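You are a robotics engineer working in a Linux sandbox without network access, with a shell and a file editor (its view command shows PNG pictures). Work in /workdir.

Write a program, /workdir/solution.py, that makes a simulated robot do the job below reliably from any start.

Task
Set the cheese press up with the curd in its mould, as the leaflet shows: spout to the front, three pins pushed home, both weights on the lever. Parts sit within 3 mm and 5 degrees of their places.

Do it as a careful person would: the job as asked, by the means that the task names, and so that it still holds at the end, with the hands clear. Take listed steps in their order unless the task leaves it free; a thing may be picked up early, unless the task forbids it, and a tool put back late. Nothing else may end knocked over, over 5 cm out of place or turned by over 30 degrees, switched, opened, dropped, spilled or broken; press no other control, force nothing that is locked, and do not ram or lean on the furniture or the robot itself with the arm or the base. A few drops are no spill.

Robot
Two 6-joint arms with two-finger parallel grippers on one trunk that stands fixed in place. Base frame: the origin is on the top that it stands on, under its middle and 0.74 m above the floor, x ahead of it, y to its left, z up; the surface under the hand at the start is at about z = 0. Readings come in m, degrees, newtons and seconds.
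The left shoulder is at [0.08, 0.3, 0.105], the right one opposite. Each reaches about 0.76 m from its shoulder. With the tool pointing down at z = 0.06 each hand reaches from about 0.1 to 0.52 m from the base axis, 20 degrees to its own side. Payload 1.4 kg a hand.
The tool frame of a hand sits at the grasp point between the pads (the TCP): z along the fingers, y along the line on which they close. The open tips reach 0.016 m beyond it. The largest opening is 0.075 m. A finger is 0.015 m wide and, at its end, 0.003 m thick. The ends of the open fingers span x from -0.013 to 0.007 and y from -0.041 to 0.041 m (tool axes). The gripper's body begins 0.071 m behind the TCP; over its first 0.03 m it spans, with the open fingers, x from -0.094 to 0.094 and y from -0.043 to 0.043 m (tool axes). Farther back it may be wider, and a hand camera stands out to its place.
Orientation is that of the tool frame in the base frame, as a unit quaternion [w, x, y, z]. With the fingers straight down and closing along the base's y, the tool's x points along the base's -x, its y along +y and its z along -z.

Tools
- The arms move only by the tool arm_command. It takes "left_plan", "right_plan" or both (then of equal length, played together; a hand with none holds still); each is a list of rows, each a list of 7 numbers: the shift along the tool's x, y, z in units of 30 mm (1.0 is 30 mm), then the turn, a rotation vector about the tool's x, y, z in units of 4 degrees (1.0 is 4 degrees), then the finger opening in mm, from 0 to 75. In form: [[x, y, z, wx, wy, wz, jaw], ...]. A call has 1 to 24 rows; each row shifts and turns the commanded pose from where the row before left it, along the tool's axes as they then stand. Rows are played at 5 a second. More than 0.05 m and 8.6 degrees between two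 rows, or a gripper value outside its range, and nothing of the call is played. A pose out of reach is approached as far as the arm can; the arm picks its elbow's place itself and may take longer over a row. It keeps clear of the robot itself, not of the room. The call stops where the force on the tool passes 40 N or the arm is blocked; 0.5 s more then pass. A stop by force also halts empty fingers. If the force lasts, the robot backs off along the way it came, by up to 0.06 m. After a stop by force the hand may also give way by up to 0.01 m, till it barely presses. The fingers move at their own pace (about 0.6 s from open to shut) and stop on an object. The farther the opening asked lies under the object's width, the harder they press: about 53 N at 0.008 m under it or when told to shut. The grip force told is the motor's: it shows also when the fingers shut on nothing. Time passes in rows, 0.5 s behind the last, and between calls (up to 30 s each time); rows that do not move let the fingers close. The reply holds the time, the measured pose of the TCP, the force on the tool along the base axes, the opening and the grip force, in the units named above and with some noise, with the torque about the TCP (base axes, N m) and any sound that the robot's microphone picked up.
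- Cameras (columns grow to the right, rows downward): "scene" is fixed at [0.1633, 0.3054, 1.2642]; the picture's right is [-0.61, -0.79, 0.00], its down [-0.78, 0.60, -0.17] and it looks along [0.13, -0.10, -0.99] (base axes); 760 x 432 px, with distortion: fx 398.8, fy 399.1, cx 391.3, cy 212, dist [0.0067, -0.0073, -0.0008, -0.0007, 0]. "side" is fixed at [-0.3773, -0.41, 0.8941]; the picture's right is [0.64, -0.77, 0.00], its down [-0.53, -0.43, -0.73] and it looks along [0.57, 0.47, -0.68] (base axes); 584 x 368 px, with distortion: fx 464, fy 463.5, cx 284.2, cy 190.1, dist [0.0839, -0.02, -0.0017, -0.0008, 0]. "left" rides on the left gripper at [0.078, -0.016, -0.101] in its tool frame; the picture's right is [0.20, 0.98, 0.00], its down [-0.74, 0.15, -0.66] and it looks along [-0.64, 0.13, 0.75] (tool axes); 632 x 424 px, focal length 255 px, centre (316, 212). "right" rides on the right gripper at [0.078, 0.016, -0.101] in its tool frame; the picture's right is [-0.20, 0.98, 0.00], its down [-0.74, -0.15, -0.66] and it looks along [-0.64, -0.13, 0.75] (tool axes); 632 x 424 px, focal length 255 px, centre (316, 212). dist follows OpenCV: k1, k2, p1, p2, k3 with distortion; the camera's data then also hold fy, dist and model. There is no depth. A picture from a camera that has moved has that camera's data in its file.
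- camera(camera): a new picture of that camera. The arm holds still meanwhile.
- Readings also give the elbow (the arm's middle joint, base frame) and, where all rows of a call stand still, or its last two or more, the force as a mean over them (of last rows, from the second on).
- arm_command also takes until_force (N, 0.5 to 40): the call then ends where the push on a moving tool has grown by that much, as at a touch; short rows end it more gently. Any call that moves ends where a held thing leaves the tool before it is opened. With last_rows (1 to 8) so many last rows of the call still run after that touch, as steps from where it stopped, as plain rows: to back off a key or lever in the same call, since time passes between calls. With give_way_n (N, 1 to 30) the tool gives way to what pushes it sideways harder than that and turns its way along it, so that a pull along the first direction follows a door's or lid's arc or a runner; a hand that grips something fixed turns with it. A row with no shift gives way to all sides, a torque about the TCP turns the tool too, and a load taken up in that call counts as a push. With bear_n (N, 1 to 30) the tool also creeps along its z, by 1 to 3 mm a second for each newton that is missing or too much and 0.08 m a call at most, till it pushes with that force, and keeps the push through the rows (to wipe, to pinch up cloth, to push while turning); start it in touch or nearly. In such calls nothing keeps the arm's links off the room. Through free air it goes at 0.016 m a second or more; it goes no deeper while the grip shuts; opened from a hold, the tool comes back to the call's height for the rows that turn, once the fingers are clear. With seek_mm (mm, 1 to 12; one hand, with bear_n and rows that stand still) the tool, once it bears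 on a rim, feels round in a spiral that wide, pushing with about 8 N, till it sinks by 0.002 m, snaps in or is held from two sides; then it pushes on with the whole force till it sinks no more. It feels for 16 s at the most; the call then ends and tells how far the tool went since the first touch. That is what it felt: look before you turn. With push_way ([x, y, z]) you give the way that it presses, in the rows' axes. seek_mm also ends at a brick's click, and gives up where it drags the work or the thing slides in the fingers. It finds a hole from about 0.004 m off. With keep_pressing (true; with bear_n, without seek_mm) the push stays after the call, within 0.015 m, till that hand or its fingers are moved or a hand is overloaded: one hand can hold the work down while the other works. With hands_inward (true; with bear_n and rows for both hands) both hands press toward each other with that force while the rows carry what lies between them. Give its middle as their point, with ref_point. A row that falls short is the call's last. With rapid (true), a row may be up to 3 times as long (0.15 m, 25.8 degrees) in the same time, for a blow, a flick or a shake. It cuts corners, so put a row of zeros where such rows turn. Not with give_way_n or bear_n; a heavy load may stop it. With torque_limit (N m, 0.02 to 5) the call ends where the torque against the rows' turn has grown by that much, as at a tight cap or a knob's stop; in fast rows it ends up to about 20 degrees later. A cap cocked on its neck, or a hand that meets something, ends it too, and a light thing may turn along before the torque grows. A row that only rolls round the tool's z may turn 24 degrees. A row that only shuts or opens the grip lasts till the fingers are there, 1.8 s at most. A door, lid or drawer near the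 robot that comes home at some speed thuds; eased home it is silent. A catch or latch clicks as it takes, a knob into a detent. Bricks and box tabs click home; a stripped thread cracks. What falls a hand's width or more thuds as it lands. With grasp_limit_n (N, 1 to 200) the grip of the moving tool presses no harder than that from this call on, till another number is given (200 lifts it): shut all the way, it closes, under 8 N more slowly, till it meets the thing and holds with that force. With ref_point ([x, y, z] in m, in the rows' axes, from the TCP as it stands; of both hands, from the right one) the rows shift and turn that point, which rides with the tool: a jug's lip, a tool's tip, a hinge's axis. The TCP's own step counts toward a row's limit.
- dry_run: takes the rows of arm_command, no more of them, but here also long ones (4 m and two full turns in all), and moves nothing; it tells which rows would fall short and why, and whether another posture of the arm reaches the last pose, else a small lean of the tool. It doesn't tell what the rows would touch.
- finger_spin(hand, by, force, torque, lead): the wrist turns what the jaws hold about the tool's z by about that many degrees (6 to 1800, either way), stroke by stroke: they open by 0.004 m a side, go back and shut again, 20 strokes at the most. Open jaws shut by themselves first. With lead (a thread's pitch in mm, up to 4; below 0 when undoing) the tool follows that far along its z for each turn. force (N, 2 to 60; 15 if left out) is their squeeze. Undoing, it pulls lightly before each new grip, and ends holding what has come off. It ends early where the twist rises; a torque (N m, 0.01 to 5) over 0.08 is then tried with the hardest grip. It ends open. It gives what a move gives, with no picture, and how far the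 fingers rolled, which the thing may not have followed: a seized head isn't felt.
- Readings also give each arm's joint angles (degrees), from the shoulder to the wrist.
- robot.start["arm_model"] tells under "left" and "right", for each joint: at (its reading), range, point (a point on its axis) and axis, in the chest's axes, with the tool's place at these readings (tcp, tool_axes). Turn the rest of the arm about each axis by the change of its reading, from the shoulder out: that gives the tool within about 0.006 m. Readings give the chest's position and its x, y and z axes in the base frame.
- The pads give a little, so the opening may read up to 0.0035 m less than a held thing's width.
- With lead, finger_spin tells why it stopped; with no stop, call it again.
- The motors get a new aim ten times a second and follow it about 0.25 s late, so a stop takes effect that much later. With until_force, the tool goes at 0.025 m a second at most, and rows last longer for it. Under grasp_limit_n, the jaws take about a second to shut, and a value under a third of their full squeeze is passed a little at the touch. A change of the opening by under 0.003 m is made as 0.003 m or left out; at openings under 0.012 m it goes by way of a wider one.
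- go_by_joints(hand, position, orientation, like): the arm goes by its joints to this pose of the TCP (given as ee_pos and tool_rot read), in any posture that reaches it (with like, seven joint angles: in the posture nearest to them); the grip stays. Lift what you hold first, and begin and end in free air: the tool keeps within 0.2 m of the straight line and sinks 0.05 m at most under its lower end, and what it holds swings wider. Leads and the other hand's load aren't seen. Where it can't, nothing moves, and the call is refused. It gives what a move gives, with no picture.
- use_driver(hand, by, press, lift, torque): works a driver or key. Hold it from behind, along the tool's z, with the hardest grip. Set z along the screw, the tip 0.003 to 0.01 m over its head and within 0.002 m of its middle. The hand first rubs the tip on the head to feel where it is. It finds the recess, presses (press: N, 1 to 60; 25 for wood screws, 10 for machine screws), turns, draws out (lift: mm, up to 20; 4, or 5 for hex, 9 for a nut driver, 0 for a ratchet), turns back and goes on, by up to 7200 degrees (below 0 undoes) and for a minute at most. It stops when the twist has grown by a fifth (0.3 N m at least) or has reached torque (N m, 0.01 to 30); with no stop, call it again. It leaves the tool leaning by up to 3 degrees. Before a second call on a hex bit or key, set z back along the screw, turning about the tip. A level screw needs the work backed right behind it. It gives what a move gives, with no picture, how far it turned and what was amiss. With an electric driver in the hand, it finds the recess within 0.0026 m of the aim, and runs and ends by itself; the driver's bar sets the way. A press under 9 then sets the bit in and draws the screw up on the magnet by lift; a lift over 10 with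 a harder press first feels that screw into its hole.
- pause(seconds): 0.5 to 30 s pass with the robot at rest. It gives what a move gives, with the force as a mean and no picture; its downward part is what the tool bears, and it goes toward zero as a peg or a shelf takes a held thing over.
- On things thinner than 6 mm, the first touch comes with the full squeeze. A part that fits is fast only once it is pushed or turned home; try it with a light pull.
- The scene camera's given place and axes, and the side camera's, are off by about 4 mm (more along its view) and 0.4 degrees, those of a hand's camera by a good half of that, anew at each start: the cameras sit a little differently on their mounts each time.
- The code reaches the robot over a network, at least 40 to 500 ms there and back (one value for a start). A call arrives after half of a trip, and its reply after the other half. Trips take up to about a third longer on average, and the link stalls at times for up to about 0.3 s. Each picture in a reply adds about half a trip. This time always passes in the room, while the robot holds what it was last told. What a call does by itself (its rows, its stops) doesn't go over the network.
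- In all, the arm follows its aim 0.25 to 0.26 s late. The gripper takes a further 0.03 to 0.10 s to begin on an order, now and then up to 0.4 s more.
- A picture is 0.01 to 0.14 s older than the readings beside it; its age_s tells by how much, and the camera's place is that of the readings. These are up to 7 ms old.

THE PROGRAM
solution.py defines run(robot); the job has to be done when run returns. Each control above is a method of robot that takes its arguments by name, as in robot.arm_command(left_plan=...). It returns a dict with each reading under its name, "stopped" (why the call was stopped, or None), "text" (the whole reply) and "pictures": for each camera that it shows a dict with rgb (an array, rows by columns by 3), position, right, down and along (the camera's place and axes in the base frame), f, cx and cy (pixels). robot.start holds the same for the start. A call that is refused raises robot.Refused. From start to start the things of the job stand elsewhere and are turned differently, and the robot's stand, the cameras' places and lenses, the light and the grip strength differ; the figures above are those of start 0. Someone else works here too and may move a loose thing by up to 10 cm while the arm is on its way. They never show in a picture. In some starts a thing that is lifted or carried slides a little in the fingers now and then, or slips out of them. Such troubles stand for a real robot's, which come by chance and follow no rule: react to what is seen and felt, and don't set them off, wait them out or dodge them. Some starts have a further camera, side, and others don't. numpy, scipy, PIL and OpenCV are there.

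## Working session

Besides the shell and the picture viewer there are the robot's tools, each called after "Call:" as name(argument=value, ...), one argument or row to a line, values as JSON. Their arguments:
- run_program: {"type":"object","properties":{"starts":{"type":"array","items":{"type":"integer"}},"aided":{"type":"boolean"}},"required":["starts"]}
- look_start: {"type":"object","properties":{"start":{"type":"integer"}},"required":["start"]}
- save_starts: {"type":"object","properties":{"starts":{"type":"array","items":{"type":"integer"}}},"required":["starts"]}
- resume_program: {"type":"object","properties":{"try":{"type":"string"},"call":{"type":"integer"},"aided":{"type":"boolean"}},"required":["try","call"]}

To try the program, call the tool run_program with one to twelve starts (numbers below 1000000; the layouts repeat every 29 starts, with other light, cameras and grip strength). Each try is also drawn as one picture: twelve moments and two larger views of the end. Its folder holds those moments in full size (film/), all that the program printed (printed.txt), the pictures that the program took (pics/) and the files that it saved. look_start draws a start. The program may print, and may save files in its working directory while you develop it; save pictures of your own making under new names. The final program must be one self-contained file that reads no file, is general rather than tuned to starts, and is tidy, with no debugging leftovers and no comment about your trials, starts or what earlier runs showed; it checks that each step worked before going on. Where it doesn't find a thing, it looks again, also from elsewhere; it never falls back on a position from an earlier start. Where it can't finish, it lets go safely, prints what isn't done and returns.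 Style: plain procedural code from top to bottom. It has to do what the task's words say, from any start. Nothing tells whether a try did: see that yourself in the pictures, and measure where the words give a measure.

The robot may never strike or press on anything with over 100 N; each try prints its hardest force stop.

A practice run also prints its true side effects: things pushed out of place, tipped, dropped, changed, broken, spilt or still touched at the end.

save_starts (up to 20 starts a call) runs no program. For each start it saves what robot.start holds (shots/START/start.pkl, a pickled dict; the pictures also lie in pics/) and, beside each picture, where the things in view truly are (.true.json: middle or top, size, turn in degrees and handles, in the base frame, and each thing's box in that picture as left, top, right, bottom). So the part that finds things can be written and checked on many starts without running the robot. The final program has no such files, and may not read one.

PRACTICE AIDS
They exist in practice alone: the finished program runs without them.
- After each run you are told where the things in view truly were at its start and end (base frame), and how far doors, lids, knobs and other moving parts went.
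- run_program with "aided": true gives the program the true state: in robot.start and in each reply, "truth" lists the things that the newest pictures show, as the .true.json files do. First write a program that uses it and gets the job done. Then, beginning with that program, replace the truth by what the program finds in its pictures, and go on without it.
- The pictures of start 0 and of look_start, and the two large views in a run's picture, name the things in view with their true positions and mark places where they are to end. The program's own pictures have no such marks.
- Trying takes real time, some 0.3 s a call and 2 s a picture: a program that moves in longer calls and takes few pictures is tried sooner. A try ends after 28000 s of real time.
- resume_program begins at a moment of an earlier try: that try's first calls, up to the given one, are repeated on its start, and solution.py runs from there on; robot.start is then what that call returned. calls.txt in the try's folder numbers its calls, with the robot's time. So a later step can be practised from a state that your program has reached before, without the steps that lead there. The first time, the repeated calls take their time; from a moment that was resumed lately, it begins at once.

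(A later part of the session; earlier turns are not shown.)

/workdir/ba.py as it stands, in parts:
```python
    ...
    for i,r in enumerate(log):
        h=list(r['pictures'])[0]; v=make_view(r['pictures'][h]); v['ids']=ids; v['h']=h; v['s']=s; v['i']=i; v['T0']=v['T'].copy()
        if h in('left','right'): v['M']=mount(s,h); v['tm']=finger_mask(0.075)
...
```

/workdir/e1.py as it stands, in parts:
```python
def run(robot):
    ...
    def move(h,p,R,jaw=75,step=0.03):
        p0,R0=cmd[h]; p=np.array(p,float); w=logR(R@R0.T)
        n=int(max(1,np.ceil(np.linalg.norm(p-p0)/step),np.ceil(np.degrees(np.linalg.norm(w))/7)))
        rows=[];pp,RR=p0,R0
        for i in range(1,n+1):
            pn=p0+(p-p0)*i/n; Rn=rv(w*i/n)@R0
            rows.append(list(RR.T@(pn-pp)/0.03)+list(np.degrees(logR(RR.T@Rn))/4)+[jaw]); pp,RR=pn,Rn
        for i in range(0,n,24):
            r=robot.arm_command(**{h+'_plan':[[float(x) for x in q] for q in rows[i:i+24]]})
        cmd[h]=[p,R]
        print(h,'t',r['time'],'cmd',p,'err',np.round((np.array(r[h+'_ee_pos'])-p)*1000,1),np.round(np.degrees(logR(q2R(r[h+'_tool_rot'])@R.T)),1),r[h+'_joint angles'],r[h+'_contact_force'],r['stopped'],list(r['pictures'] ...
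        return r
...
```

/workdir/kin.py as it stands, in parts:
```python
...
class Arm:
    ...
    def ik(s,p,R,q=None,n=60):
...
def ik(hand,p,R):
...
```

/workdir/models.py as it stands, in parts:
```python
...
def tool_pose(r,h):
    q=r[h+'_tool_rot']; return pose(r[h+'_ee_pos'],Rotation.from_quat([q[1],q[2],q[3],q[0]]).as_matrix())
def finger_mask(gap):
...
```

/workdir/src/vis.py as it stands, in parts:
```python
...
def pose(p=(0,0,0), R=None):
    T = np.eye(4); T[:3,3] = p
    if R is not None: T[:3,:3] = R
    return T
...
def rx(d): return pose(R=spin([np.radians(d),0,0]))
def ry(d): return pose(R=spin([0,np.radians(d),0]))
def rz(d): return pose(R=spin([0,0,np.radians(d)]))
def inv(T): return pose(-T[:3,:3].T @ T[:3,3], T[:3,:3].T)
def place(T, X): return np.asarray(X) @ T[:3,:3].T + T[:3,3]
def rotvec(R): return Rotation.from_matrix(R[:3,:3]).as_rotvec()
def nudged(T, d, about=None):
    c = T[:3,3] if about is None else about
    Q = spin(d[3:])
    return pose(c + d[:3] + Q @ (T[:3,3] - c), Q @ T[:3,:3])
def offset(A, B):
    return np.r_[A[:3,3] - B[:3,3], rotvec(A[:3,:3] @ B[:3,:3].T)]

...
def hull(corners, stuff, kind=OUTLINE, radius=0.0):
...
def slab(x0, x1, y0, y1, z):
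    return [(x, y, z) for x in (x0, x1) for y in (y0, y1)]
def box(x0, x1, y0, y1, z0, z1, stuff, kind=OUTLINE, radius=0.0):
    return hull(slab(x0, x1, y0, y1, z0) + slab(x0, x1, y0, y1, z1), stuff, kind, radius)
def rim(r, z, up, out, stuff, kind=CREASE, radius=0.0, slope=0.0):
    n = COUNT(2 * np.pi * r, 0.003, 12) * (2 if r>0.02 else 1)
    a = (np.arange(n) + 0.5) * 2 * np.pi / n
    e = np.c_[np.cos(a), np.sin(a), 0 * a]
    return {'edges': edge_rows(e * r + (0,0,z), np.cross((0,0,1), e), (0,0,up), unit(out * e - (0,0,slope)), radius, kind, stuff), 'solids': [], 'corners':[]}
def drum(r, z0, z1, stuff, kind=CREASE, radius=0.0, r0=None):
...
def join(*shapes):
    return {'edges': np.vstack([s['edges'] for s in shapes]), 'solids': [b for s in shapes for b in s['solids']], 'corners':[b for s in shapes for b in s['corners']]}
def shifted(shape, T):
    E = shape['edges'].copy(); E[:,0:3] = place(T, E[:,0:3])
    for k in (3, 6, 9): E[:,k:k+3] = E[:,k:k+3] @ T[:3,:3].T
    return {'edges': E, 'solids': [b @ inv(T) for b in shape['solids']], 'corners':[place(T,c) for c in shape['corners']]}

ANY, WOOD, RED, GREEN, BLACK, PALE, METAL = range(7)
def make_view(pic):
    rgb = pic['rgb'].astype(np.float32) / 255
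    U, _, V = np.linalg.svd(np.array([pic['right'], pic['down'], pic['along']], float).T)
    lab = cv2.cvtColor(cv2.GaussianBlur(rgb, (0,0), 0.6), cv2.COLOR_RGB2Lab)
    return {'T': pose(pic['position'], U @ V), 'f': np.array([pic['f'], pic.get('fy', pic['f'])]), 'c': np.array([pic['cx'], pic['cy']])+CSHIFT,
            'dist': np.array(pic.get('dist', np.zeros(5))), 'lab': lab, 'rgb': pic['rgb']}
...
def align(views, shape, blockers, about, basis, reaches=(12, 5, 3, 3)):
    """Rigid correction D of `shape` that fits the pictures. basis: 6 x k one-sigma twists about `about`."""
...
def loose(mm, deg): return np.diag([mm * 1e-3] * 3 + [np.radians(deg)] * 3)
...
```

View /workdir/v/a.png

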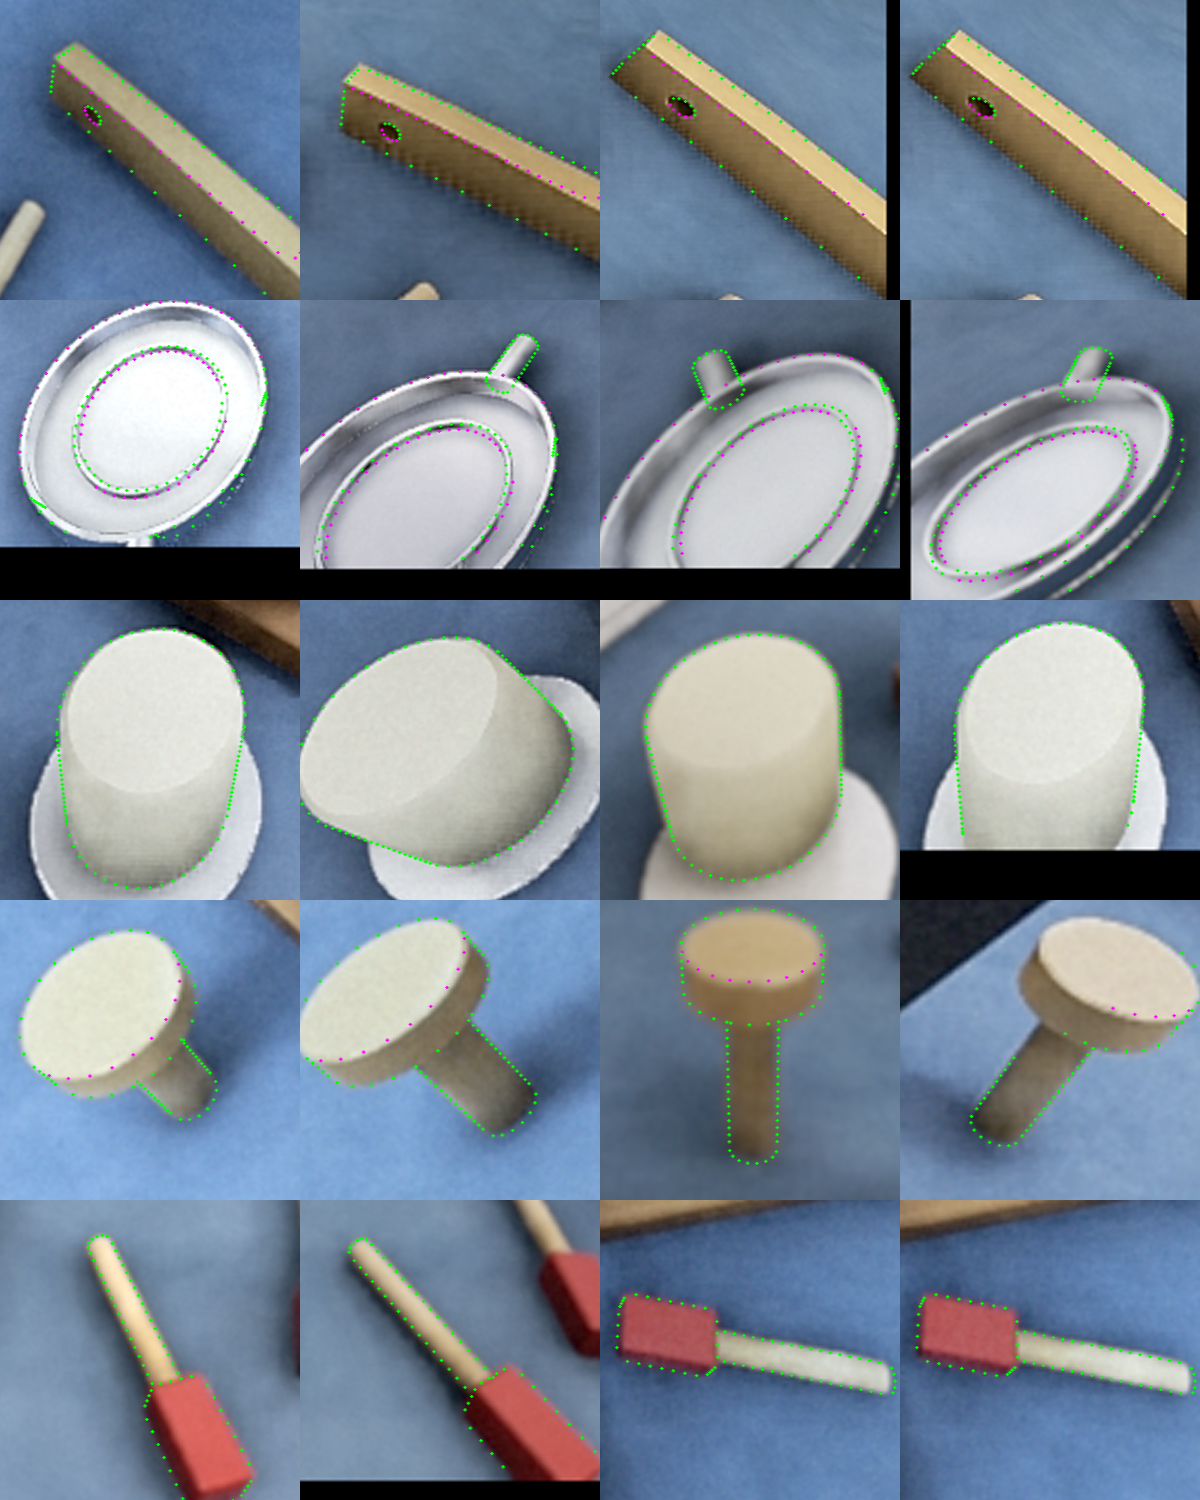

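```bash
cd /workdir; cat > t4.py <<'E'
from models import *
from kin import ik
from scipy.optimize import least_squares
np.set_printoptions(precision=2,suppress=True,linewidth=170)
D=pickle.load(open('ba.pkl','rb'))
def fk(h,q,full=False):
    s=1 if h=='left' else -1
    T=pose((0.06,0.3*s,0.105))@rz(-s*q[0]); F=[T]
    T=T@pose((0.02,0,0))@ry(q[1]);F.append(T)
    T=T@pose((0,0,0.264))@ry(q[2]-90);F.append(T)
    T=T@pose((0.245,0,0.06))@ry(q[3]-90);F.append(T)
    T=T@pose((0,0,-0.074))@rx(s*(q[4]-90));F.append(T)
    T=T@rz(s*q[5]);F.append(T)
    T=T@pose((-0.044,0,-0.1662),np.diag([-1.,1,-1]))
    return (T,F) if full else T
if __name__=='__main__':
  for s,h in((8,'left'),(8,'right'),(3,'left')):
    rows=[]
    for T,m in zip(D['views'],D['meta']):
        if m['s']==s and m['h']==h:
            A=m['T0']@inv(m['M']);B=T@inv(m['M']); q=ik(h,A[:3,3],A[:3,:3]); q2=ik(h,B[:3,3],B[:3,:3])
            assert np.abs(offset(fk(h,q),A)).max()<1e-6
            print(s,h[0],np.round(q).astype(int),q2-q,np.round(offset(B,A)*[1e3,1e3,1e3,57.3,57.3,57.3],1),round(m['share'],2))
E
python3 t4.py | head -44
```

```text
8 l [  0 -15  91  79  90   0] [-0.75  1.87 -0.16  2.26 -1.59 -1.62] [-4.7 -0.3 -8.3 -0.9  3.9 -1.4] 0.93
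8 l [ 20 -11  88  78  86  -9] [-1.9   1.82 -0.54  3.02 -1.58 -2.8 ] [-4.3  7.8 -7.4  1.   4.  -1.3] 0.84
8 l [ 13  -1  88  82  73 -56] [-1.72  2.7  -1.78  3.82 -0.99 -2.97] [-2.9  7.3 -4.9  0.3  3.9 -1.2] 0.85
8 l [ 17 -14  89  77  79 -20] [-2.    1.89 -0.39  3.12 -1.64 -2.88] [-4.   7.5 -8.8  0.9  3.9 -1.2] 0.84
8 l [40 -3 85 81 96 19] [-1.94  1.01  0.15  2.64 -1.3  -3.01] [-3.4 12.3 -6.1  2.2  3.5 -1.3] 0.86
8 l [39  0 98 72 93 18] [-1.72  1.51 -0.63  3.08 -0.91 -2.86] [-3.4 12.  -3.2  2.1  3.6 -1.2] 0.82
8 l [ 45  -4  93  72 108  43] [-1.92  1.04  0.34  2.02 -1.4  -3.13] [-2.3 12.4 -8.1  2.7  3.4 -1.3] 0.92
8 l [ 50  -3  79  83 112  46] [-2.05  0.37  1.18  1.58 -1.46 -3.31] [-1.6 13.1 -9.3  3.   3.1 -1.3] 0.92
8 l [51 22 69 83 98 51] [-1.44  1.32 -0.63  3.17 -0.61 -2.46] [-0.7 14.2 -4.6  3.   3.  -1. ] 0.84
8 l [52 22 69 80 94 22] [-1.72  1.11 -0.41  3.49 -0.75 -2.7 ] [ 0.1 16.8 -4.2  3.2  3.  -1.1] 0.83
8 l [ 62  27  63  71 107  39] [-1.3   0.63  0.76  2.56 -1.13 -2.72] [  0.1  16.4 -10.1   4.    2.5  -1.5] 0.86
8 l [60 26 56 73 94  9] [-1.41  0.54  0.85  3.11 -1.19 -2.75] [  0.4  17.3 -11.    4.    2.4  -1.6] 0.88
8 l [56 17 67 81 92  6] [-1.87  0.71  0.33  3.34 -0.98 -2.99] [ 0.7 17.8 -6.   3.5  2.8 -1.3] 0.85
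8 l [ 49   3  90  82  89 -11] [-2.39  1.11 -0.23  3.41 -0.59 -3.32] [ 0.3 16.6 -2.   2.8  3.2 -1. ] 0.79
8 l [ 29 -12  97  86  87 -21] [-2.53  1.65 -0.44  3.03 -1.01 -3.76] [-3.2 11.2 -3.   1.4  3.8 -1.3] 0.88
8 l [ -2 -22  99  82  89  -3] [-0.84  1.83  0.1   2.   -1.58 -1.88] [-5.  -0.6 -6.8 -1.1  3.8 -1.4] 0.9
8 l [-33 -16 101  75  89  -3] [ 2.28  2.86 -1.15  2.9  -0.38  1.55] [  2.  -11.8  -6.2  -3.1   3.5  -0.9] 0.98
8 l [47  6 87 83 94 47] [-1.66  1.3  -0.56  3.   -0.65 -2.7 ] [-1.7 12.6 -2.2  2.4  3.1 -1.1] 0.86
8 l [47  6 87 83 94 47] [-1.65  1.3  -0.55  3.01 -0.62 -2.68] [-1.7 12.7 -2.3  2.5  3.1 -1. ] 0.85
8 l [47  6 87 83 94 47] [-1.65  1.31 -0.56  3.01 -0.62 -2.68] [-1.7 12.7 -2.3  2.5  3.1 -1. ] 0.86
8 l [46  6 87 83 94 47] [-1.53  1.34 -0.53  3.02 -0.62 -2.68] [-2.3 12.3 -2.5  2.5  3.2 -1.2] 0.82
8 r [ -7 -11  92  79  88  -7] [ 1.48  2.63 -1.46  3.75  1.03 -0.58] [-6.5  3.5 -5.2 -0.6  5.   1.7] 0.81
8 r [ 23 -10  88  77  87  -6] [-0.34  2.95 -1.74  4.12  1.18 -2.49] [-3.  -8.7 -7.4 -3.9  4.   1.5] 0.85
8 r [ 15  -1  87  81  74 -53] [-0.09  3.6  -3.25  4.76  1.55 -2.18] [-1.7 -6.7 -3.4 -3.   3.9  1.7] 0.72
8 r [ 21 -13  89  75  80 -17] [-0.71  2.67 -1.11  3.72  0.98 -2.7 ] [ -2.3  -9.4 -10.   -3.6   3.8   1.3] 0.8
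8 r [42 -1 83 81 97 21] [-0.99  2.97 -2.04  4.44  1.3  -3.06] [  0.8 -13.8  -5.5  -5.3   3.    1.6] 0.85
8 r [41  2 96 72 93 20] [-0.91  3.37 -2.77  4.84  1.58 -3.04] [  1.  -13.8  -2.4  -5.1   3.1   1.9] 0.74
8 r [ 48  -1  91  73 108  44] [-1.2   2.99 -1.8   4.01  1.17 -3.36] [  1.9 -14.6  -7.3  -5.9   2.9   1.6] 0.81
8 r [ 51  -1  78  84 113  47] [-1.19  2.68 -1.3   3.81  1.21 -3.34] [  2.7 -14.3  -8.3  -6.3   2.5   1.4] 0.82
8 r [53 25 65 84 98 52] [-1.06  4.08 -4.65  6.22  1.8  -3.12] [  4.8 -16.1  -5.   -6.1   2.2   1.9] 0.75
8 r [53 25 64 81 94 23] [-1.32  3.71 -4.15  6.19  1.77 -3.2 ] [  6.3 -18.1  -4.4  -6.1   2.    1.7] 0.74
8 r [ 63  31  58  73 107  40] [-1.36  3.46 -3.51  5.75  1.37 -3.56] [  8.5 -19.2 -10.9  -7.    1.1   1.5] 0.86
8 r [61 30 50 75 95 10] [-1.13  3.24 -3.28  5.87  1.38 -3.57] [  7.3 -18.3 -12.4  -6.7   0.7   1.7] 0.78
8 r [57 20 63 82 92  7] [-1.28  3.18 -2.9   5.55  1.6  -3.52] [  6.6 -17.8  -7.1  -6.3   1.4   1.8] 0.77
8 r [ 50   7  87  82  89 -10] [-1.57  3.17 -2.67  5.17  1.87 -3.53] [  6.  -16.7  -0.4  -5.6   2.2   1.9] 0.73
8 r [ 32 -11  96  85  87 -18] [-1.16  3.05 -1.77  3.99  1.48 -2.98] [  0.2 -12.3  -1.8  -4.3   3.4   1.6] 0.75
8 r [  2 -22  99  82  91   2] [ 1.5   2.52 -0.71  3.15  1.28 -0.55] [-6.7  0.4 -5.7 -1.6  4.9  1.6] 0.84
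8 r [-33 -17 101  75  89  -3] [ 3.81  1.8  -0.77  4.    1.68  2.08] [-4.5 15.7 -4.8  1.7  4.8  1.3] 0.76
8 r [ 52   4  90  82  87 -38] [-3.21  2.71 -2.4   5.07  0.99 -5.17] [ 10.3 -19.9   0.4  -4.7   2.4   1.9] 0.54
8 r [ 52   4  90  82  87 -38] [-2.27  2.86 -2.03  4.65  1.8  -4.11] [  8.8 -17.9  -1.5  -5.3   1.9   1.8] 0.74
8 r [ 52   4  90  82  87 -38] [-2.27  2.86 -2.04  4.66  1.78 -4.12] [  8.8 -17.9  -1.4  -5.3   1.9   1.8] 0.74
8 r [ 52   4  90  82  87 -38] [-2.28  2.89 -2.07  4.67  1.77 -4.12] [  8.8 -17.8  -1.4  -5.3   1.9   1.8] 0.75
8 r [ 52   4  90  82  87 -38] [-2.26  2.93 -2.12  4.7   1.79 -4.09] [  8.8 -17.7  -1.4  -5.3   2.    1.8] 0.74
3 l [  0 -14  91  78  90   0] [-0.63 -2.    1.19 -1.81 -0.51  1.53] [ 0.2  0.   3.8 -1.1 -2.6  1.8] 0.87
```

```bash
cd /workdir; cat > t5.py <<'E'
from t4 import *
def torques(h,q):
    T,F=fk(h,q,True); s=1 if h=='left' else -1
    ax=[-s*F[0][:3,2],F[1][:3,1],F[2][:3,1],F[3][:3,1],s*F[4][:3,0],s*F[5][:3,2]]
    ms=[(1,1.5,place(F[1],(0,0,0.13))),(2,1.0,place(F[2],(0.12,0,0.05))),(3,0.45,place(F[3],(0.03,0,-0.05))),(4,0.4,place(F[4],(0,0,-0.02))),(5,0.8,place(F[5],(-0.005,0,-0.08)))]
    return np.array([sum(np.cross(c-F[j][:3,3],(0,0,-9.81*m))@ax[j] for k,m,c in ms if k>=j) for j in range(6)])
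def data(s,h):
    R=[];prev=None
    for T,m in zip(D['views'],D['meta']):
        if m['s']==s and m['h']==h:
            A=m['T0']@inv(m['M']); q=ik(h,A[:3,3],A[:3,:3]); 
            if m['share']>0.6 and (prev is None or np.abs(q-prev).max()>1): R.append((q,T,m['M'],torques(h,q),np.sign(q-prev) if prev is not None else 0*q))
            prev=q
    return R
BL={'off':[3]*6,'base':[30]*3,'brot':[1]*2,'mt':[3]*3,'mr':[.4]*3,'k':[0.3,0.3,1,1],'gain':[0.02]*6,'bl':[.3]*6,'len':[2]*4}
for use in (['off','base','mt','mr'],['off','base','mt','mr','k'],['off','base','mt','mr','k','brot'],['off','base','mt','mr','k','gain'],['off','base','mt','mr','k','bl']):
  print(use)
  for s in (8,3,16):
    for h in('left','right'):
        R=data(s,h); sg=np.concatenate([BL[u] for u in use])
        def un(x):
            d={u:np.zeros(len(BL[u])) for u in BL};i=0
            for u in use: d[u]=x[i:i+len(BL[u])]; i+=len(BL[u])
            return d
        def res(x):
            d=un(x); out=[]
            for q,T,M,tq,dr in R:
                qq=q+d['off']+np.r_[0,d['k'],0]*tq+d['gain']*(q-[0,0,90,80,90,0])+d['bl']*dr
                A=pose(d['base']/1e3)@rx(d['brot'][0])@ry(d['brot'][1])@fk(h,qq)@nudged(M,np.r_[d['mt']/1e3,np.radians(d['mr'])])
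                out.append(offset(T@inv(M),A@inv(M))*[1e3,1e3,1e3,57.3*4,57.3*4,57.3*4])
            return np.r_[np.ravel(out),0.5*x/sg]
        x=least_squares(res,0*sg).x; r=res(x)[:6*len(R)].reshape(-1,6)/[1,1,1,4,4,4]
        print('  ',s,h[0],r.std(0),' '.join(f'{u}{un(x)[u]}' for u in use) if len(use)==5 else (un(x)[use[-1]] if len(use)>5 else ''))
E
python3 t5.py
```

```text
['off', 'base', 'mt', 'mr']
   8 l [0.54 0.56 0.56 0.26 0.14 0.15] 
   8 r [0.6  0.78 0.87 0.4  0.21 0.15] 
   3 l [0.58 0.74 0.84 0.38 0.11 0.21] 
   3 r [0.72 0.66 0.83 0.5  0.13 0.11] 
   16 l [0.77 0.62 0.75 0.3  0.2  0.1 ] 
   16 r [0.48 0.76 0.55 0.36 0.15 0.1 ] 
['off', 'base', 'mt', 'mr', 'k']
   8 l [0.49 0.47 0.39 0.21 0.14 0.14] off[ 0.54 -0.5   0.13  3.58 -0.6  -0.52] base[17.1   3.86 -3.63] mt[ 3.27 -0.93 -2.  ] mr[ 0.14 -0.11  0.03] k[0.08 0.08 0.33 0.53]
   8 r [0.59 0.59 0.67 0.32 0.19 0.14] off[ 0.37 -0.64  1.34  5.08  1.22 -1.64] base[19.68  4.   -5.34] mt[ 2.14  0.92 -4.14] mr[ 0.3  -0.32 -0.05] k[ 0.12 -0.14  0.1   0.36]
   3 l [0.59 0.56 0.63 0.32 0.13 0.21] off[ 0.5  -0.5   0.39 -2.87  0.43  2.63] base[-11.09   3.83   0.77] mt[-1.78 -1.57 -0.98] mr[-0.13 -0.2   0.02] k[0.1  0.05 0.17 0.11]
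   3 r [0.72 0.71 0.79 0.48 0.13 0.11] off[ 0.7   0.09 -1.95 -4.45  1.41  1.71] base[-20.55  -2.91   2.07] mt[ 1.74 -0.05 -2.56] mr[ 0.28 -0.24  0.04] k[ 0.03  0.28  0.32 -0.65]
   16 l [0.76 0.67 0.77 0.27 0.19 0.1 ] off[ 0.69 -0.43 -0.71  2.79  1.52  4.92] base[11.09  4.68 -4.56] mt[-0.39  0.15 -3.41] mr[-0.05 -0.02 -0.09] k[0.03 0.14 0.23 0.5 ]
   16 r [0.48 0.66 0.51 0.34 0.14 0.1 ] off[ 0.22 -0.13 -0.72 -0.59  1.16  1.14] base[-4.28 -1.08  0.11] mt[ 2.21  1.5  -2.38] mr[-0.07  0.25 -0.03] k[ 0.05  0.07  0.38 -0.16]
['off', 'base', 'mt', 'mr', 'k', 'brot']
   8 l [0.44 0.44 0.37 0.07 0.15 0.14] [-0.2  -0.56]
   8 r [0.47 0.48 0.34 0.1  0.07 0.12] [-0.21 -1.11]
   3 l [0.44 0.55 0.32 0.07 0.11 0.19] [-0.12 -1.1 ]
   3 r [0.61 0.59 0.34 0.15 0.11 0.1 ] [ 0.53 -1.23]
   16 l [0.73 0.52 0.55 0.09 0.21 0.1 ] [-0.48 -0.6 ]
   16 r [0.43 0.67 0.55 0.15 0.12 0.09] [ 0.24 -0.82]
['off', 'base', 'mt', 'mr', 'k', 'gain']
   8 l [0.48 0.47 0.39 0.21 0.14 0.13] [ 0.   -0.01  0.    0.   -0.    0.  ]
   8 r [0.62 0.49 0.67 0.32 0.19 0.14] [ 0.    0.   -0.01 -0.01  0.    0.  ]
   3 l [0.6  0.57 0.63 0.32 0.14 0.19] [ 0.   -0.01  0.    0.    0.    0.  ]
   3 r [0.66 0.73 0.8  0.47 0.12 0.11] [-0.   -0.02  0.    0.    0.01 -0.  ]
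   16 l [0.71 0.61 0.75 0.27 0.18 0.11] [ 0.   -0.02  0.01  0.   -0.    0.  ]
   16 r [0.46 0.66 0.51 0.34 0.12 0.1 ] [-0.   -0.01  0.01 -0.01 -0.   -0.  ]
['off', 'base', 'mt', 'mr', 'k', 'bl']
   8 l [0.39 0.4  0.4  0.17 0.14 0.15] [-0.06 -0.01  0.05 -0.   -0.12 -0.05]
   8 r [0.41 0.57 0.59 0.3  0.17 0.14] [-0.11 -0.05  0.03  0.   -0.15 -0.11]
   3 l [0.52 0.55 0.6  0.28 0.11 0.22] [-0.03 -0.03  0.03  0.01 -0.16  0.03]
   3 r [0.68 0.68 0.81 0.47 0.09 0.12] [-0.05  0.04  0.03 -0.01 -0.13 -0.03]
   16 l [0.73 0.66 0.78 0.27 0.18 0.08] [-0.06  0.03  0.06  0.01 -0.05 -0.01]
   16 r [0.4  0.56 0.51 0.33 0.11 0.11] [-0.08  0.02  0.04 -0.03 -0.13 -0.04]
```

```bash
cd /workdir
cat > src/shapes.py <<'E'

def cross_hole(x, y, z, r, way):
    return shifted(rim(r, 0, 1, -1, WOOD), pose((x, y, z)) @ ry(90 * way))
def press_shape():
    S = [box(-0.067, 0.067, -0.1396, 0.1396, 0, 0.0217, WOOD, radius=0.002)]
    for s in (1, -1):
        y = 0.1002 * s
        S.append(box(-0.0226, 0.0226, y - 0.0177, y + 0.0177, 0.017, 0.14, WOOD, radius=0.0015))
        for u in (1, -1):
            S.append(cross_hole(0.0125 * u, y, 0.1523, 0.0041, u))
            S.append(shifted(drum(0.0039, 0.02, 0.0305, WOOD), pose((0.0429 * u, 0.0429 * s, 0))))
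            S.append(shifted(rim(0.0035, 0.0228, 1, 1, ANY), pose((0.0541 * u, 0.1273 * s, 0))))
    S.append(hull(slab(-0.0125, 0.0125, -0.112, -0.0884, 0.138) + slab(-0.0125, 0.0125, -0.112, -0.0884, 0.1705) + slab(-0.0107, 0.0107, -0.1102, -0.0902, 0.1732), WOOD))
    for u in (1, -1):
        S.append(hull(slab(0.0076 * u, 0.0125 * u, 0.0884, 0.112, 0.138) + slab(0.0076 * u, 0.0125 * u, 0.0884, 0.112, 0.2223) + slab(0.0076 * u, 0.0107 * u, 0.0902, 0.1102, 0.225), WOOD))
        S.append(cross_hole(0.0125 * u, 0.1002, 0.2056, 0.0041, u))
    S.append(dict(box(-0.0125, 0.0125, 0.087, 0.1134, 0.138, 0.191, WOOD), edges=np.zeros((0, 15))))
    return join(*S)
E
cat > src/arm.py <<'E'

SIDE = {'left': 1, 'right': -1}
LOWEST = np.array([-148.0, -88, 2, -88, 2, -118])
HIGHEST = np.array([173.0, 118, 175, 88, 178, 118])
DOWN = pose(R=np.diag([-1.0, 1, -1]))
CAL_MEAN = np.r_[np.zeros(10), -0.8, 0.07, 0.08, 0.25, 0.3, np.zeros(6)]
CAL_SIGMA = np.r_[1, 1, 1.5, 3.5, 1.5, 3, 12, 6, 5, 0.5, 0.5, 0.05, 0.1, 0.15, 0.3, 2, 2, 2, 0.25, 0.25, 0.25]
def hinge(axis, deg, p=(0, 0, 0)):
    a = np.radians(deg); i, j = (axis + 1) % 3, (axis + 2) % 3
    T = np.zeros(np.shape(a) + (4, 4)) + pose(p)
    T[..., i, i] = T[..., j, j] = np.cos(a); T[..., j, i] = np.sin(a); T[..., i, j] = -np.sin(a)
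    return T
def link_frames(hand, q):
    s = SIDE[hand]
    F = [hinge(2, -s * q[..., 0], (0.06, 0.3 * s, 0.105))]
    for T in (hinge(1, q[..., 1], (0.02, 0, 0)), hinge(1, q[..., 2] - 90, (0, 0, 0.264)), hinge(1, q[..., 3] - 90, (0.245, 0, 0.06)),
              hinge(0, s * (q[..., 4] - 90), (0, 0, -0.074)), hinge(2, s * q[..., 5]), pose((-0.044, 0, -0.1662)) @ DOWN):
        F.append(F[-1] @ T)
    return F
def solve_joints(hand, T):
    s = SIDE[hand]; x, z = T[..., :3, 0], T[..., :3, 2]
    W = T[..., :3, 3] - 0.044 * x - 0.1662 * z - (0.06, 0.3 * s, 0.105)
    az = np.arctan2(W[..., 1], W[..., 0]); c, n = np.cos(az), np.sin(az)
    pitch = np.arctan2(z[..., 0] * c + z[..., 1] * n, -z[..., 2])
    r = np.hypot(W[..., 0], W[..., 1]) - 0.02 - 0.074 * np.sin(pitch); h = W[..., 2] + 0.074 * np.cos(pitch)
    upper, fore = 0.264, np.hypot(0.245, 0.06)
    k = (r * r + h * h - upper ** 2 - fore ** 2) / (2 * upper * fore)
    bend = np.arccos(np.where(np.abs(k) < 1, k, np.nan))
    q1 = np.arctan2(r, h) - np.arctan2(fore * np.sin(bend), upper + fore * k); q2 = bend + np.arctan2(0.06, 0.245)
    back = -np.stack([c * np.cos(pitch), n * np.cos(pitch), np.sin(pitch)], -1)
    roll = np.arctan2(np.sum(np.cross(back, x) * z, -1), np.sum(back * x, -1))
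    swing = np.arcsin(np.clip(z[..., 1] * c - z[..., 0] * n, -1, 1))
    return np.degrees(np.stack([-s * az, q1, q2, np.pi - pitch - q1 - q2, np.pi / 2 + s * swing, -s * roll], -1))
def joint_room(q):
    return np.nan_to_num(np.minimum(q - LOWEST, HIGHEST - q).min(-1), nan=-99.0)
def joint_slack(hand, q, cal):
    F = link_frames(hand, q); out = np.zeros(q.shape) + cal[:6]
    masses = ((1, 1.5, (0, 0, 0.13, 1)), (2, 1.0, (0.12, 0, 0.05, 1)), (3, 0.45, (0.03, 0, -0.05, 1)), (4, 0.4, (0, 0, -0.02, 1)), (5, 0.8, (0, 0, -0.08, 1)))
    for j in range(1, 5):
        axis = F[j][..., :3, 1] if j < 4 else SIDE[hand] * F[j][..., :3, 0]
        arm = sum(9.81 * m * ((F[k] @ np.array(c))[..., :3] - F[j][..., :3, 3]) for k, m, c in masses if k >= j)
        out[..., j] += cal[10 + j] * (arm[..., 0] * axis[..., 1] - arm[..., 1] * axis[..., 0])
    return out
def stand(cal):
    return pose(cal[6:9] * 1e-3) @ rx(cal[9]) @ ry(cal[10])
def true_frames(arm, q, cal=None):
    cal = arm['cal'] if cal is None else cal; B = stand(cal)
    return [B @ F for F in link_frames(arm['hand'], q + joint_slack(arm['hand'], q, cal))]
def joints_for(arm, T):
    q = solve_joints(arm['hand'], inv(stand(arm['cal'])) @ T)
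    return q - joint_slack(arm['hand'], q - arm['cal'][:6], arm['cal'])
def mount(arm, cal=None):
    cal = arm['cal'] if cal is None else cal
    return nudged(arm['mount'], np.r_[cal[15:18] * 1e-3, np.radians(cal[18:21])])
def tool(arm):
    return true_frames(arm, arm['q'])[6]
def read_pose(reply, hand):
    w, x, y, z = reply[hand + '_tool_rot']
    return pose(reply[hand + '_ee_pos'], Rotation.from_quat([x, y, z, w]).as_matrix())
def note(job, reply):
    for hand, arm in job['arms'].items():
        arm['q'] = solve_joints(hand, read_pose(reply, hand))
        arm['gap'] = reply[hand + '_finger_gap']; arm['force'] = np.array(reply[hand + '_contact_force'])
def new_arm(start, hand):
    return {'hand': hand, 'cal': CAL_MEAN.copy(), 'spread': np.diag(CAL_SIGMA ** 2), 'sights': [], 'jaw': 75.0, 'holds': None,
            'mount': inv(read_pose(start, hand)) @ make_view(start['pictures'][hand])['T']}
def twists(A, B, about):
    D = A @ np.linalg.inv(B)
    return np.concatenate([(D[..., :3, :3] @ about[..., None])[..., 0] + D[..., :3, 3] - about, Rotation.from_matrix(D[..., :3, :3]).as_rotvec()], -1)
def camera_slopes(arm, q, about):
    now = true_frames(arm, q)[6] @ mount(arm)
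    tried = [arm['cal'] + 0.01 * d for d in np.eye(len(CAL_MEAN))]
    return now, np.stack([twists(true_frames(arm, q, c)[6] @ mount(arm, c), now, about) / 0.01 for c in tried], -1)
def recalibrate(arm):
    q, seen, about, info = (np.array(c) for c in zip(*arm['sights']))
    floor = np.repeat(loose(0.7, 0.15)[None] ** 2, len(q), 0); floor[-1] = loose(0.1, 0.03) ** 2
    weight = np.linalg.inv(np.linalg.inv(info + 1e-3 * np.eye(6)) + floor)
    for _ in range(3):
        now, J = camera_slopes(arm, q, about); r = twists(seen, now, about)
        trust = 1 / (1 + np.einsum('ni,nij,nj->n', r, weight, r) / 30) if _ else np.ones(len(q)); trust[-1] = 1
        JW = np.einsum('nik,nij,n->nkj', J, weight, trust)
        H = np.einsum('nkj,njl->kl', JW, J) + np.diag(CAL_SIGMA ** -2.0)
        arm['cal'] = arm['cal'] + np.linalg.solve(H, np.einsum('nkj,nj->k', JW, r) + (CAL_MEAN - arm['cal']) / CAL_SIGMA ** 2)
    arm['spread'] = np.linalg.inv(H)
def rows_through(start, poses, jaw):
    rows = []
    for T in poses:
        step = inv(start) @ T; start = T
        rows.append([float(v) for v in np.r_[step[:3, 3] / 0.03, np.degrees(rotvec(step)) / 4, jaw]])
    return rows
def play(job, arm, qs, **options):
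    hand = arm['hand']
    rows = rows_through(link_frames(hand, arm['q'])[6], link_frames(hand, np.array(qs))[6], arm['jaw'])
    for i in range(0, len(rows), 24):
        reply = job['robot'].arm_command(**{hand + '_plan': rows[i:i + 24]}, **options); note(job, reply)
        if reply['stopped']: break
    return reply
def between(A, B, n):
    d = offset(B, A)
    return np.array([nudged(A, d * (i + 1) / n) for i in range(n)])
def glide(job, arm, T, step=0.02, rest=1, **options):
    now = tool(arm); d = offset(T, now)
    n = int(max(1, np.ceil(np.linalg.norm(d[:3]) / step), np.ceil(np.degrees(np.linalg.norm(d[3:])) / 5)))
    qs = joints_for(arm, between(now, T, n))
    if joint_room(qs).min() < 0: print('LIMIT', arm['hand'], joint_room(qs).min())
    return play(job, arm, list(qs) + [qs[-1]] * rest, **options)
def set_jaw(job, arm, mm, **options):
    arm['jaw'] = float(mm)
    reply = job['robot'].arm_command(**{arm['hand'] + '_plan': [[0.0] * 6 + [arm['jaw']]] * 2}, **options); note(job, reply)
    return reply
def hand_view(job, arm):
    view = make_view(job['robot'].camera(camera=arm['hand'])['pictures'][arm['hand']])
    arm['q'] = solve_joints(arm['hand'], view['T'] @ inv(arm['mount']))
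    view['T'] = tool(arm) @ mount(arm); view['mask'] = [b @ inv(tool(arm)) for b in finger_mask(arm['gap'])]
    return view
def sight(job, arm, view, shape, blockers=[]):
    about = tool(arm)[:3, 3]
    _, J = camera_slopes(arm, arm['q'], about)
    basis = np.linalg.cholesky(J @ arm['spread'] @ J.T + loose(0.8, 0.2) ** 2)
    wide = 255 * (np.linalg.norm(basis[3:]) + np.linalg.norm(basis[:3]) / 0.2)
    fit = align([view], shape, blockers, about, basis, (50, 20, 8, 4, 3) if wide > 15 else (16, 7, 4, 3) if wide > 5 else (7, 4, 3))
    if fit['share'] > 0.55 and fit['count'] > 40:
        back = np.linalg.inv(basis)
        arm['sights'].append((arm['q'], inv(fit['D']) @ view['T'], about, back.T @ (fit['info'] - np.eye(6)) @ back / 3))
        old = tool(arm); recalibrate(arm)
        view['T'] = tool(arm) @ mount(arm); view['mask'] = [b @ inv(tool(arm)) for b in finger_mask(arm['gap'])]
        print('sight', arm['hand'], round(fit['share'], 2), fit['count'], np.round(offset(tool(arm), old) * [1e3, 1e3, 1e3, 57.3, 57.3, 57.3], 1))
        return True
    print('sight failed', arm['hand'], round(fit['share'], 2), fit['count'])
    return False
E
cat > x0.py <<'E'

import pickle
def finger_mask(gap):
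    S=[]
    for s in(1,-1):
        g=gap/2
        S+=hull([(x,s*(g+y),z) for x,y,z in[(-0.004,-0.002,0.019),(0.008,-0.002,0.019),(-0.004,0.006,0.019),(0.008,0.006,0.019),(0.012,-0.002,-0.05),(-0.035,-0.002,-0.06),(0.012,0.026,-0.05),(-0.035,0.026,-0.06)]],ANY)['solids']
    return S+box(-0.1,-0.005,-0.06,0.06,-0.2,-0.06,ANY)['solids']
def aimed(p,yaw,tilt): return pose(p)@rz(yaw)@ry(-tilt)@DOWN
def setup(robot):
    np.set_printoptions(precision=2,suppress=True,linewidth=170)
    st=robot.start
    job={'robot':robot,'arms':{h:new_arm(st,h) for h in SIDE}}; note(job,st)
    yp=[t for t in st['truth'] if t['name']=='plunger stand'][0]['centre'][1]-0.0144
    job['press']=pose((0.358,yp,0)); PR=shifted(press_shape(),job['press']); job['PR']=PR
    for h,s in SIDE.items(): glide(job,job['arms'][h],aimed((0.28,0.33*s,0.24),0,28))
    for h,s in SIDE.items():
        arm=job['arms'][h]
        for x,y,z,yaw,tilt in [(0.25,0.15,0.22,-30,20),(0.24,0.02,0.2,-10,20),(0.24,0.05,0.17,-50,10),(0.26,0.16,0.26,-30,33),(0.22,0.25,0.18,-40,10)]:
            glide(job,arm,aimed((x,yp+s*y,z),s*yaw,tilt)); sight(job,arm,hand_view(job,arm),PR)
        print(arm['cal']); glide(job,arm,aimed((0.25,0.42*s,0.22),30*s,25))
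    return job
E
cat > x1.py <<'E'
def run(robot):
    job=setup(robot); L,R=job['arms']['left'],job['arms']['right']; out=[]
    glide(job,R,aimed((0.25,-0.2,0.24),40,30)); glide(job,R,aimed((0.28,-0.04,0.27),50,75))
    for yaw,tilt,jaw in ((-40,25,75),(50,0,75),(50,0,0),(0,15,40)):
        glide(job,L,aimed((0.33 if yaw<0 else 0.27,0.22,0.24 if tilt>20 else 0.16),yaw,tilt)); set_jaw(job,L,jaw)
        v=hand_view(job,R); out.append(({k:v[k] for k in v if k!='lab'},true_frames(L,L['q']),L['gap']))
    own=[]
    for jaw in(75,50,25,0):
        set_jaw(job,L,jaw); v=hand_view(job,L); own.append((v['rgb'],L['gap'],L['mount'],mount(L)))
    pickle.dump((out,own),open('log.pkl','wb'))
    glide(job,R,aimed((0.25,-0.2,0.24),40,30)); glide(job,R,aimed((0.25,-0.42,0.22),-30,25))
    glide(job,L,aimed((0.2,0.25,0.16),0,15));T=aimed((0.25,0.25,0.05),0,0); glide(job,L,T)
    print('err',offset(tool(L),T)*1e3)
    for d in [(0.5,0,0),(0.5,0,0),(-0.5,0,0),(-0.5,0,0),(-1,0,0),(1,0,0),(0,0.5,0),(0,0.5,0),(0,-0.5,0),(0,-0.5,0),(0,-1,0),(0,0,0.5),(0,0,0.5),(0,0,-0.5),(0,0,-0.5),(0,0,-1),(0,0,0)]:
        A=tool(L); glide(job,L,pose(np.array(d)*1e-3)@A); print(d,offset(tool(L),A)[:3]*1e3,L['force'])
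    glide(job,L,aimed((0.25,0.25,0.024),0,0))
    for i in range(14):
        r=robot.arm_command(left_plan=[[0,0,2/30,0,0,0,0],[0]*7,[0]*7]); note(job,r); print('down',tool(L)[:3,3]*1e3,L['force'],r['stopped'])
        if r['stopped']: break
    glide(job,L,aimed((0.25,0.25,0.04),0,0)); print(tool(L)[:3,3]*1e3); glide(job,L,aimed((0.25,0.25,0.03),0,0))
    r=glide(job,L,aimed((0.25,0.25,0.0),0,0),step=0.002,until_force=4); print(r['text'][:400],tool(L)[:3,3]*1e3)
    glide(job,L,aimed((0.25,0.25,0.1),0,0)); print(tool(L)[:3,3]*1e3)
E
cat src/vis.py src/shapes.py src/arm.py x0.py x1.py > solution.py
```

```text
(no output)
```

Call:
run_program(
  starts=[8],
  aided=true,
)

```text
start 8: the program ran to its end; ended at 117 s after 84 calls; force stops 1, the hardest at 44 N; side effects: none; picture: runs/006_start8/film.png
truly, at the start (base frame, m): steel whey tray middle [0.252, 0.386, 0.009], turned -68.0 degrees; white cheese mould middle [0.167, 0.142, 0.039], turned -60.0 degrees; fresh curd middle [0.353, 0.233, 0.035], turned -77.0 degrees; green follower middle [0.532, 0.005, 0.017], turned 110.0 degrees; oak cross beam middle [0.245, -0.167, 0.012], turned -88.0 degrees; red press pin middle [0.329, -0.159, 0.008], turned -111.0 degrees; red press pin middle [0.355, -0.231, 0.008], turned -70.0 degrees; red press pin middle [0.337, -0.293, 0.008], turned -98.0 degrees; beech plunger middle [0.165, -0.104, 0.037], turned -118.0 degrees; ash lever middle [0.448, -0.316, 0.028], turned -87.0 degrees; iron press weight middle [0.204, -0.368, 0.009], turned -102.0 degrees; iron press weight middle [0.294, -0.43, 0.009], turned -133.0 degrees; curd stand middle [0.353, 0.233, 0.003], turned -77.0 degrees; cheese press leaflet middle [0.658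, 0.382, 0.133], turned -89.0 degrees; plunger stand middle [0.233, 0.035, 0.013], turned -90.0 degrees
truly, at the end (base frame, m): steel whey tray middle [0.252, 0.386, 0.009], turned -68.0 degrees; white cheese mould middle [0.167, 0.142, 0.039], turned -60.0 degrees; fresh curd middle [0.353, 0.234, 0.035], turned -78.0 degrees; green follower middle [0.532, 0.005, 0.017], turned 110.0 degrees; oak cross beam middle [0.245, -0.167, 0.012], turned -88.0 degrees; red press pin middle [0.329, -0.159, 0.008], turned -111.0 degrees; red press pin middle [0.355, -0.231, 0.008], turned -70.0 degrees; red press pin middle [0.337, -0.293, 0.008], turned -98.0 degrees; beech plunger middle [0.165, -0.104, 0.037], turned -118.0 degrees; ash lever middle [0.448, -0.316, 0.028], turned -87.0 degrees; iron press weight middle [0.204, -0.368, 0.009], turned -102.0 degrees; iron press weight middle [0.294, -0.43, 0.009], turned -133.0 degrees; curd stand middle [0.353, 0.233, 0.003], turned -77.0 degrees; plunger stand middle [0.233, 0.035, 0.013], turned -90.0 degrees; cheese press leaflet middle [0.658, 0.382, 0.133], turned -89.0 degrees
.24 -0.63  0.06  0.08  0.31  0.33  2.56  0.04 -0.66  0.09  0.08 -0.01]
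sight right 0.87 257 [  2.7 -13.6  -6.5  -4.8   2.6   1.6]
sight right 0.92 235 [ 1.4 -0.8  0.5 -0.1  0.  -0. ]
sight right 0.94 301 [ 2.8  1.2  0.5 -0.  -0.   0. ]
sight right 0.94 372 [-0.9  0.2 -1.4  0.1  0.3  0.1]
sight right 0.91 165 [ 1.  -0.8  0.1 -0.1 -0.1 -0. ]
[ 0.11  0.17  0.61  4.23  0.86 -1.91 19.    2.44 -3.28 -0.32 -1.07  0.05  0.09  0.32  0.35  1.54 -0.4  -0.98 -0.03  0.08  0.01]
err [-1.79 -0.17 -0.46  8.73  6.16 -4.88]
(0.5, 0, 0) [ 0.1  -0.09  0.  ] [-1.6  0.2 -0.4]
(0.5, 0, 0) [ 0.59  0.07 -0.2 ] [-0.3 -0.2  0.3]
(-0.5, 0, 0) [0. 0. 0.] [-1.3  0.1  1.1]
(-0.5, 0, 0) [-0.19 -0.45  0.1 ] [-0.7  0.2  0.4]
(-1, 0, 0) [-0.7   0.39  0.1 ] [ 1.  -0.3  0.7]
(1, 0, 0) [0. 0. 0.] [ 0.9 -0.7 -0.5]
(0, 0.5, 0) [0. 0. 0.] [1.6 0.  0.4]
(0, 0.5, 0) [-0.01  1.19 -0.2 ] [ 0.7 -0.9  0.3]
(0, -0.5, 0) [-0.2  -0.45  0.  ] [0.9 0.6 1. ]
(0, -0.5, 0) [0. 0. 0.] [0.7 0.3 0.7]
(0, -1, 0) [ 0.11 -1.66  0.6 ] [1.5 0.1 0.3]
(0, 0, 0.5) [-0.1  0.   0. ] [1.1 0.4 0.6]
(0, 0, 0.5) [-0.1   0.37  0.4 ] [-0.1 -0.3 -0.3]
(0, 0, -0.5) [-0.1  -0.46 -0.1 ] [ 1.1  0.4 -0.2]
(0, 0, -0.5) [0. 0. 0.] [ 0.9 -0.2 -0.6]
(0, 0, -1) [-0.31  0.56 -0.8 ] [ 0.  -0.8  0.5]
(0, 0, 0) [-0.1  0.   0. ] [ 0.4 -0.6 -0.3]
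down [250.71 249.93  21.68] [-1.  -0.1  1.7] None
down [250.6  249.75  19.4 ] [-0.5 -0.4  0.8] None
down [250.49 249.58  18.07] [-0.1 -0.2  0.8] None
down [250.79 249.65  16.42] [ 0.9 -0.7  1. ] None
down [250.68 249.39  14.6 ] [1.4 0.5 8.5] None
down [250.68 249.75  14.33] [-0.9 -0.3 11.9] None
down [250.19 249.83  14.27] [ 0.7  0.9 19.6] None
down [248.81 249.95  12.95] [ 1.6  0.8 24.8] None
down [248.14 250.42  12.06] [ 0.4  0.6 24.8] None
down [247.37 250.41  10.57] [ 1.7 -0.6 28.5] None
down [247.18 250.5   10.2 ] [ 3.4  0.7 36.8] None
down [247.86 249.62  14.16] [ 0.  -0.2 18.3] stopped in row 2 (left hand): the force on the tool passed its limit at 44 N (the readings are from after the stop); the commanded pose is now the measured one
[249.13 249.61  35.67]
time: 114.9
left_ee_pos: [0.2528, 0.2459, 0.0173]
left_tool_rot: [0.034, -0.01, 0.999, 0.003]
left_contact_force: [-0.5, -0.5, 0.2]
left_ft_torque: [-0.01, -0.06, 0.0]
left_finger_gap: 0.0
left_finger_force: 0.0
left_joint angles: [13.5, -4.5, 0.0, 133.7, 47.1, 91.2, 14.5]
left_elbow: [0.0589, 0.3, 0.368]
right_ee_pos: [0.2534, -0.4325, 0.2289]
right_tool_rot: [0.254, 0.26, 0.93, -0.059]
right_con [248.81 250.53  15.94]
[250.97 251.16  99.68]
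```

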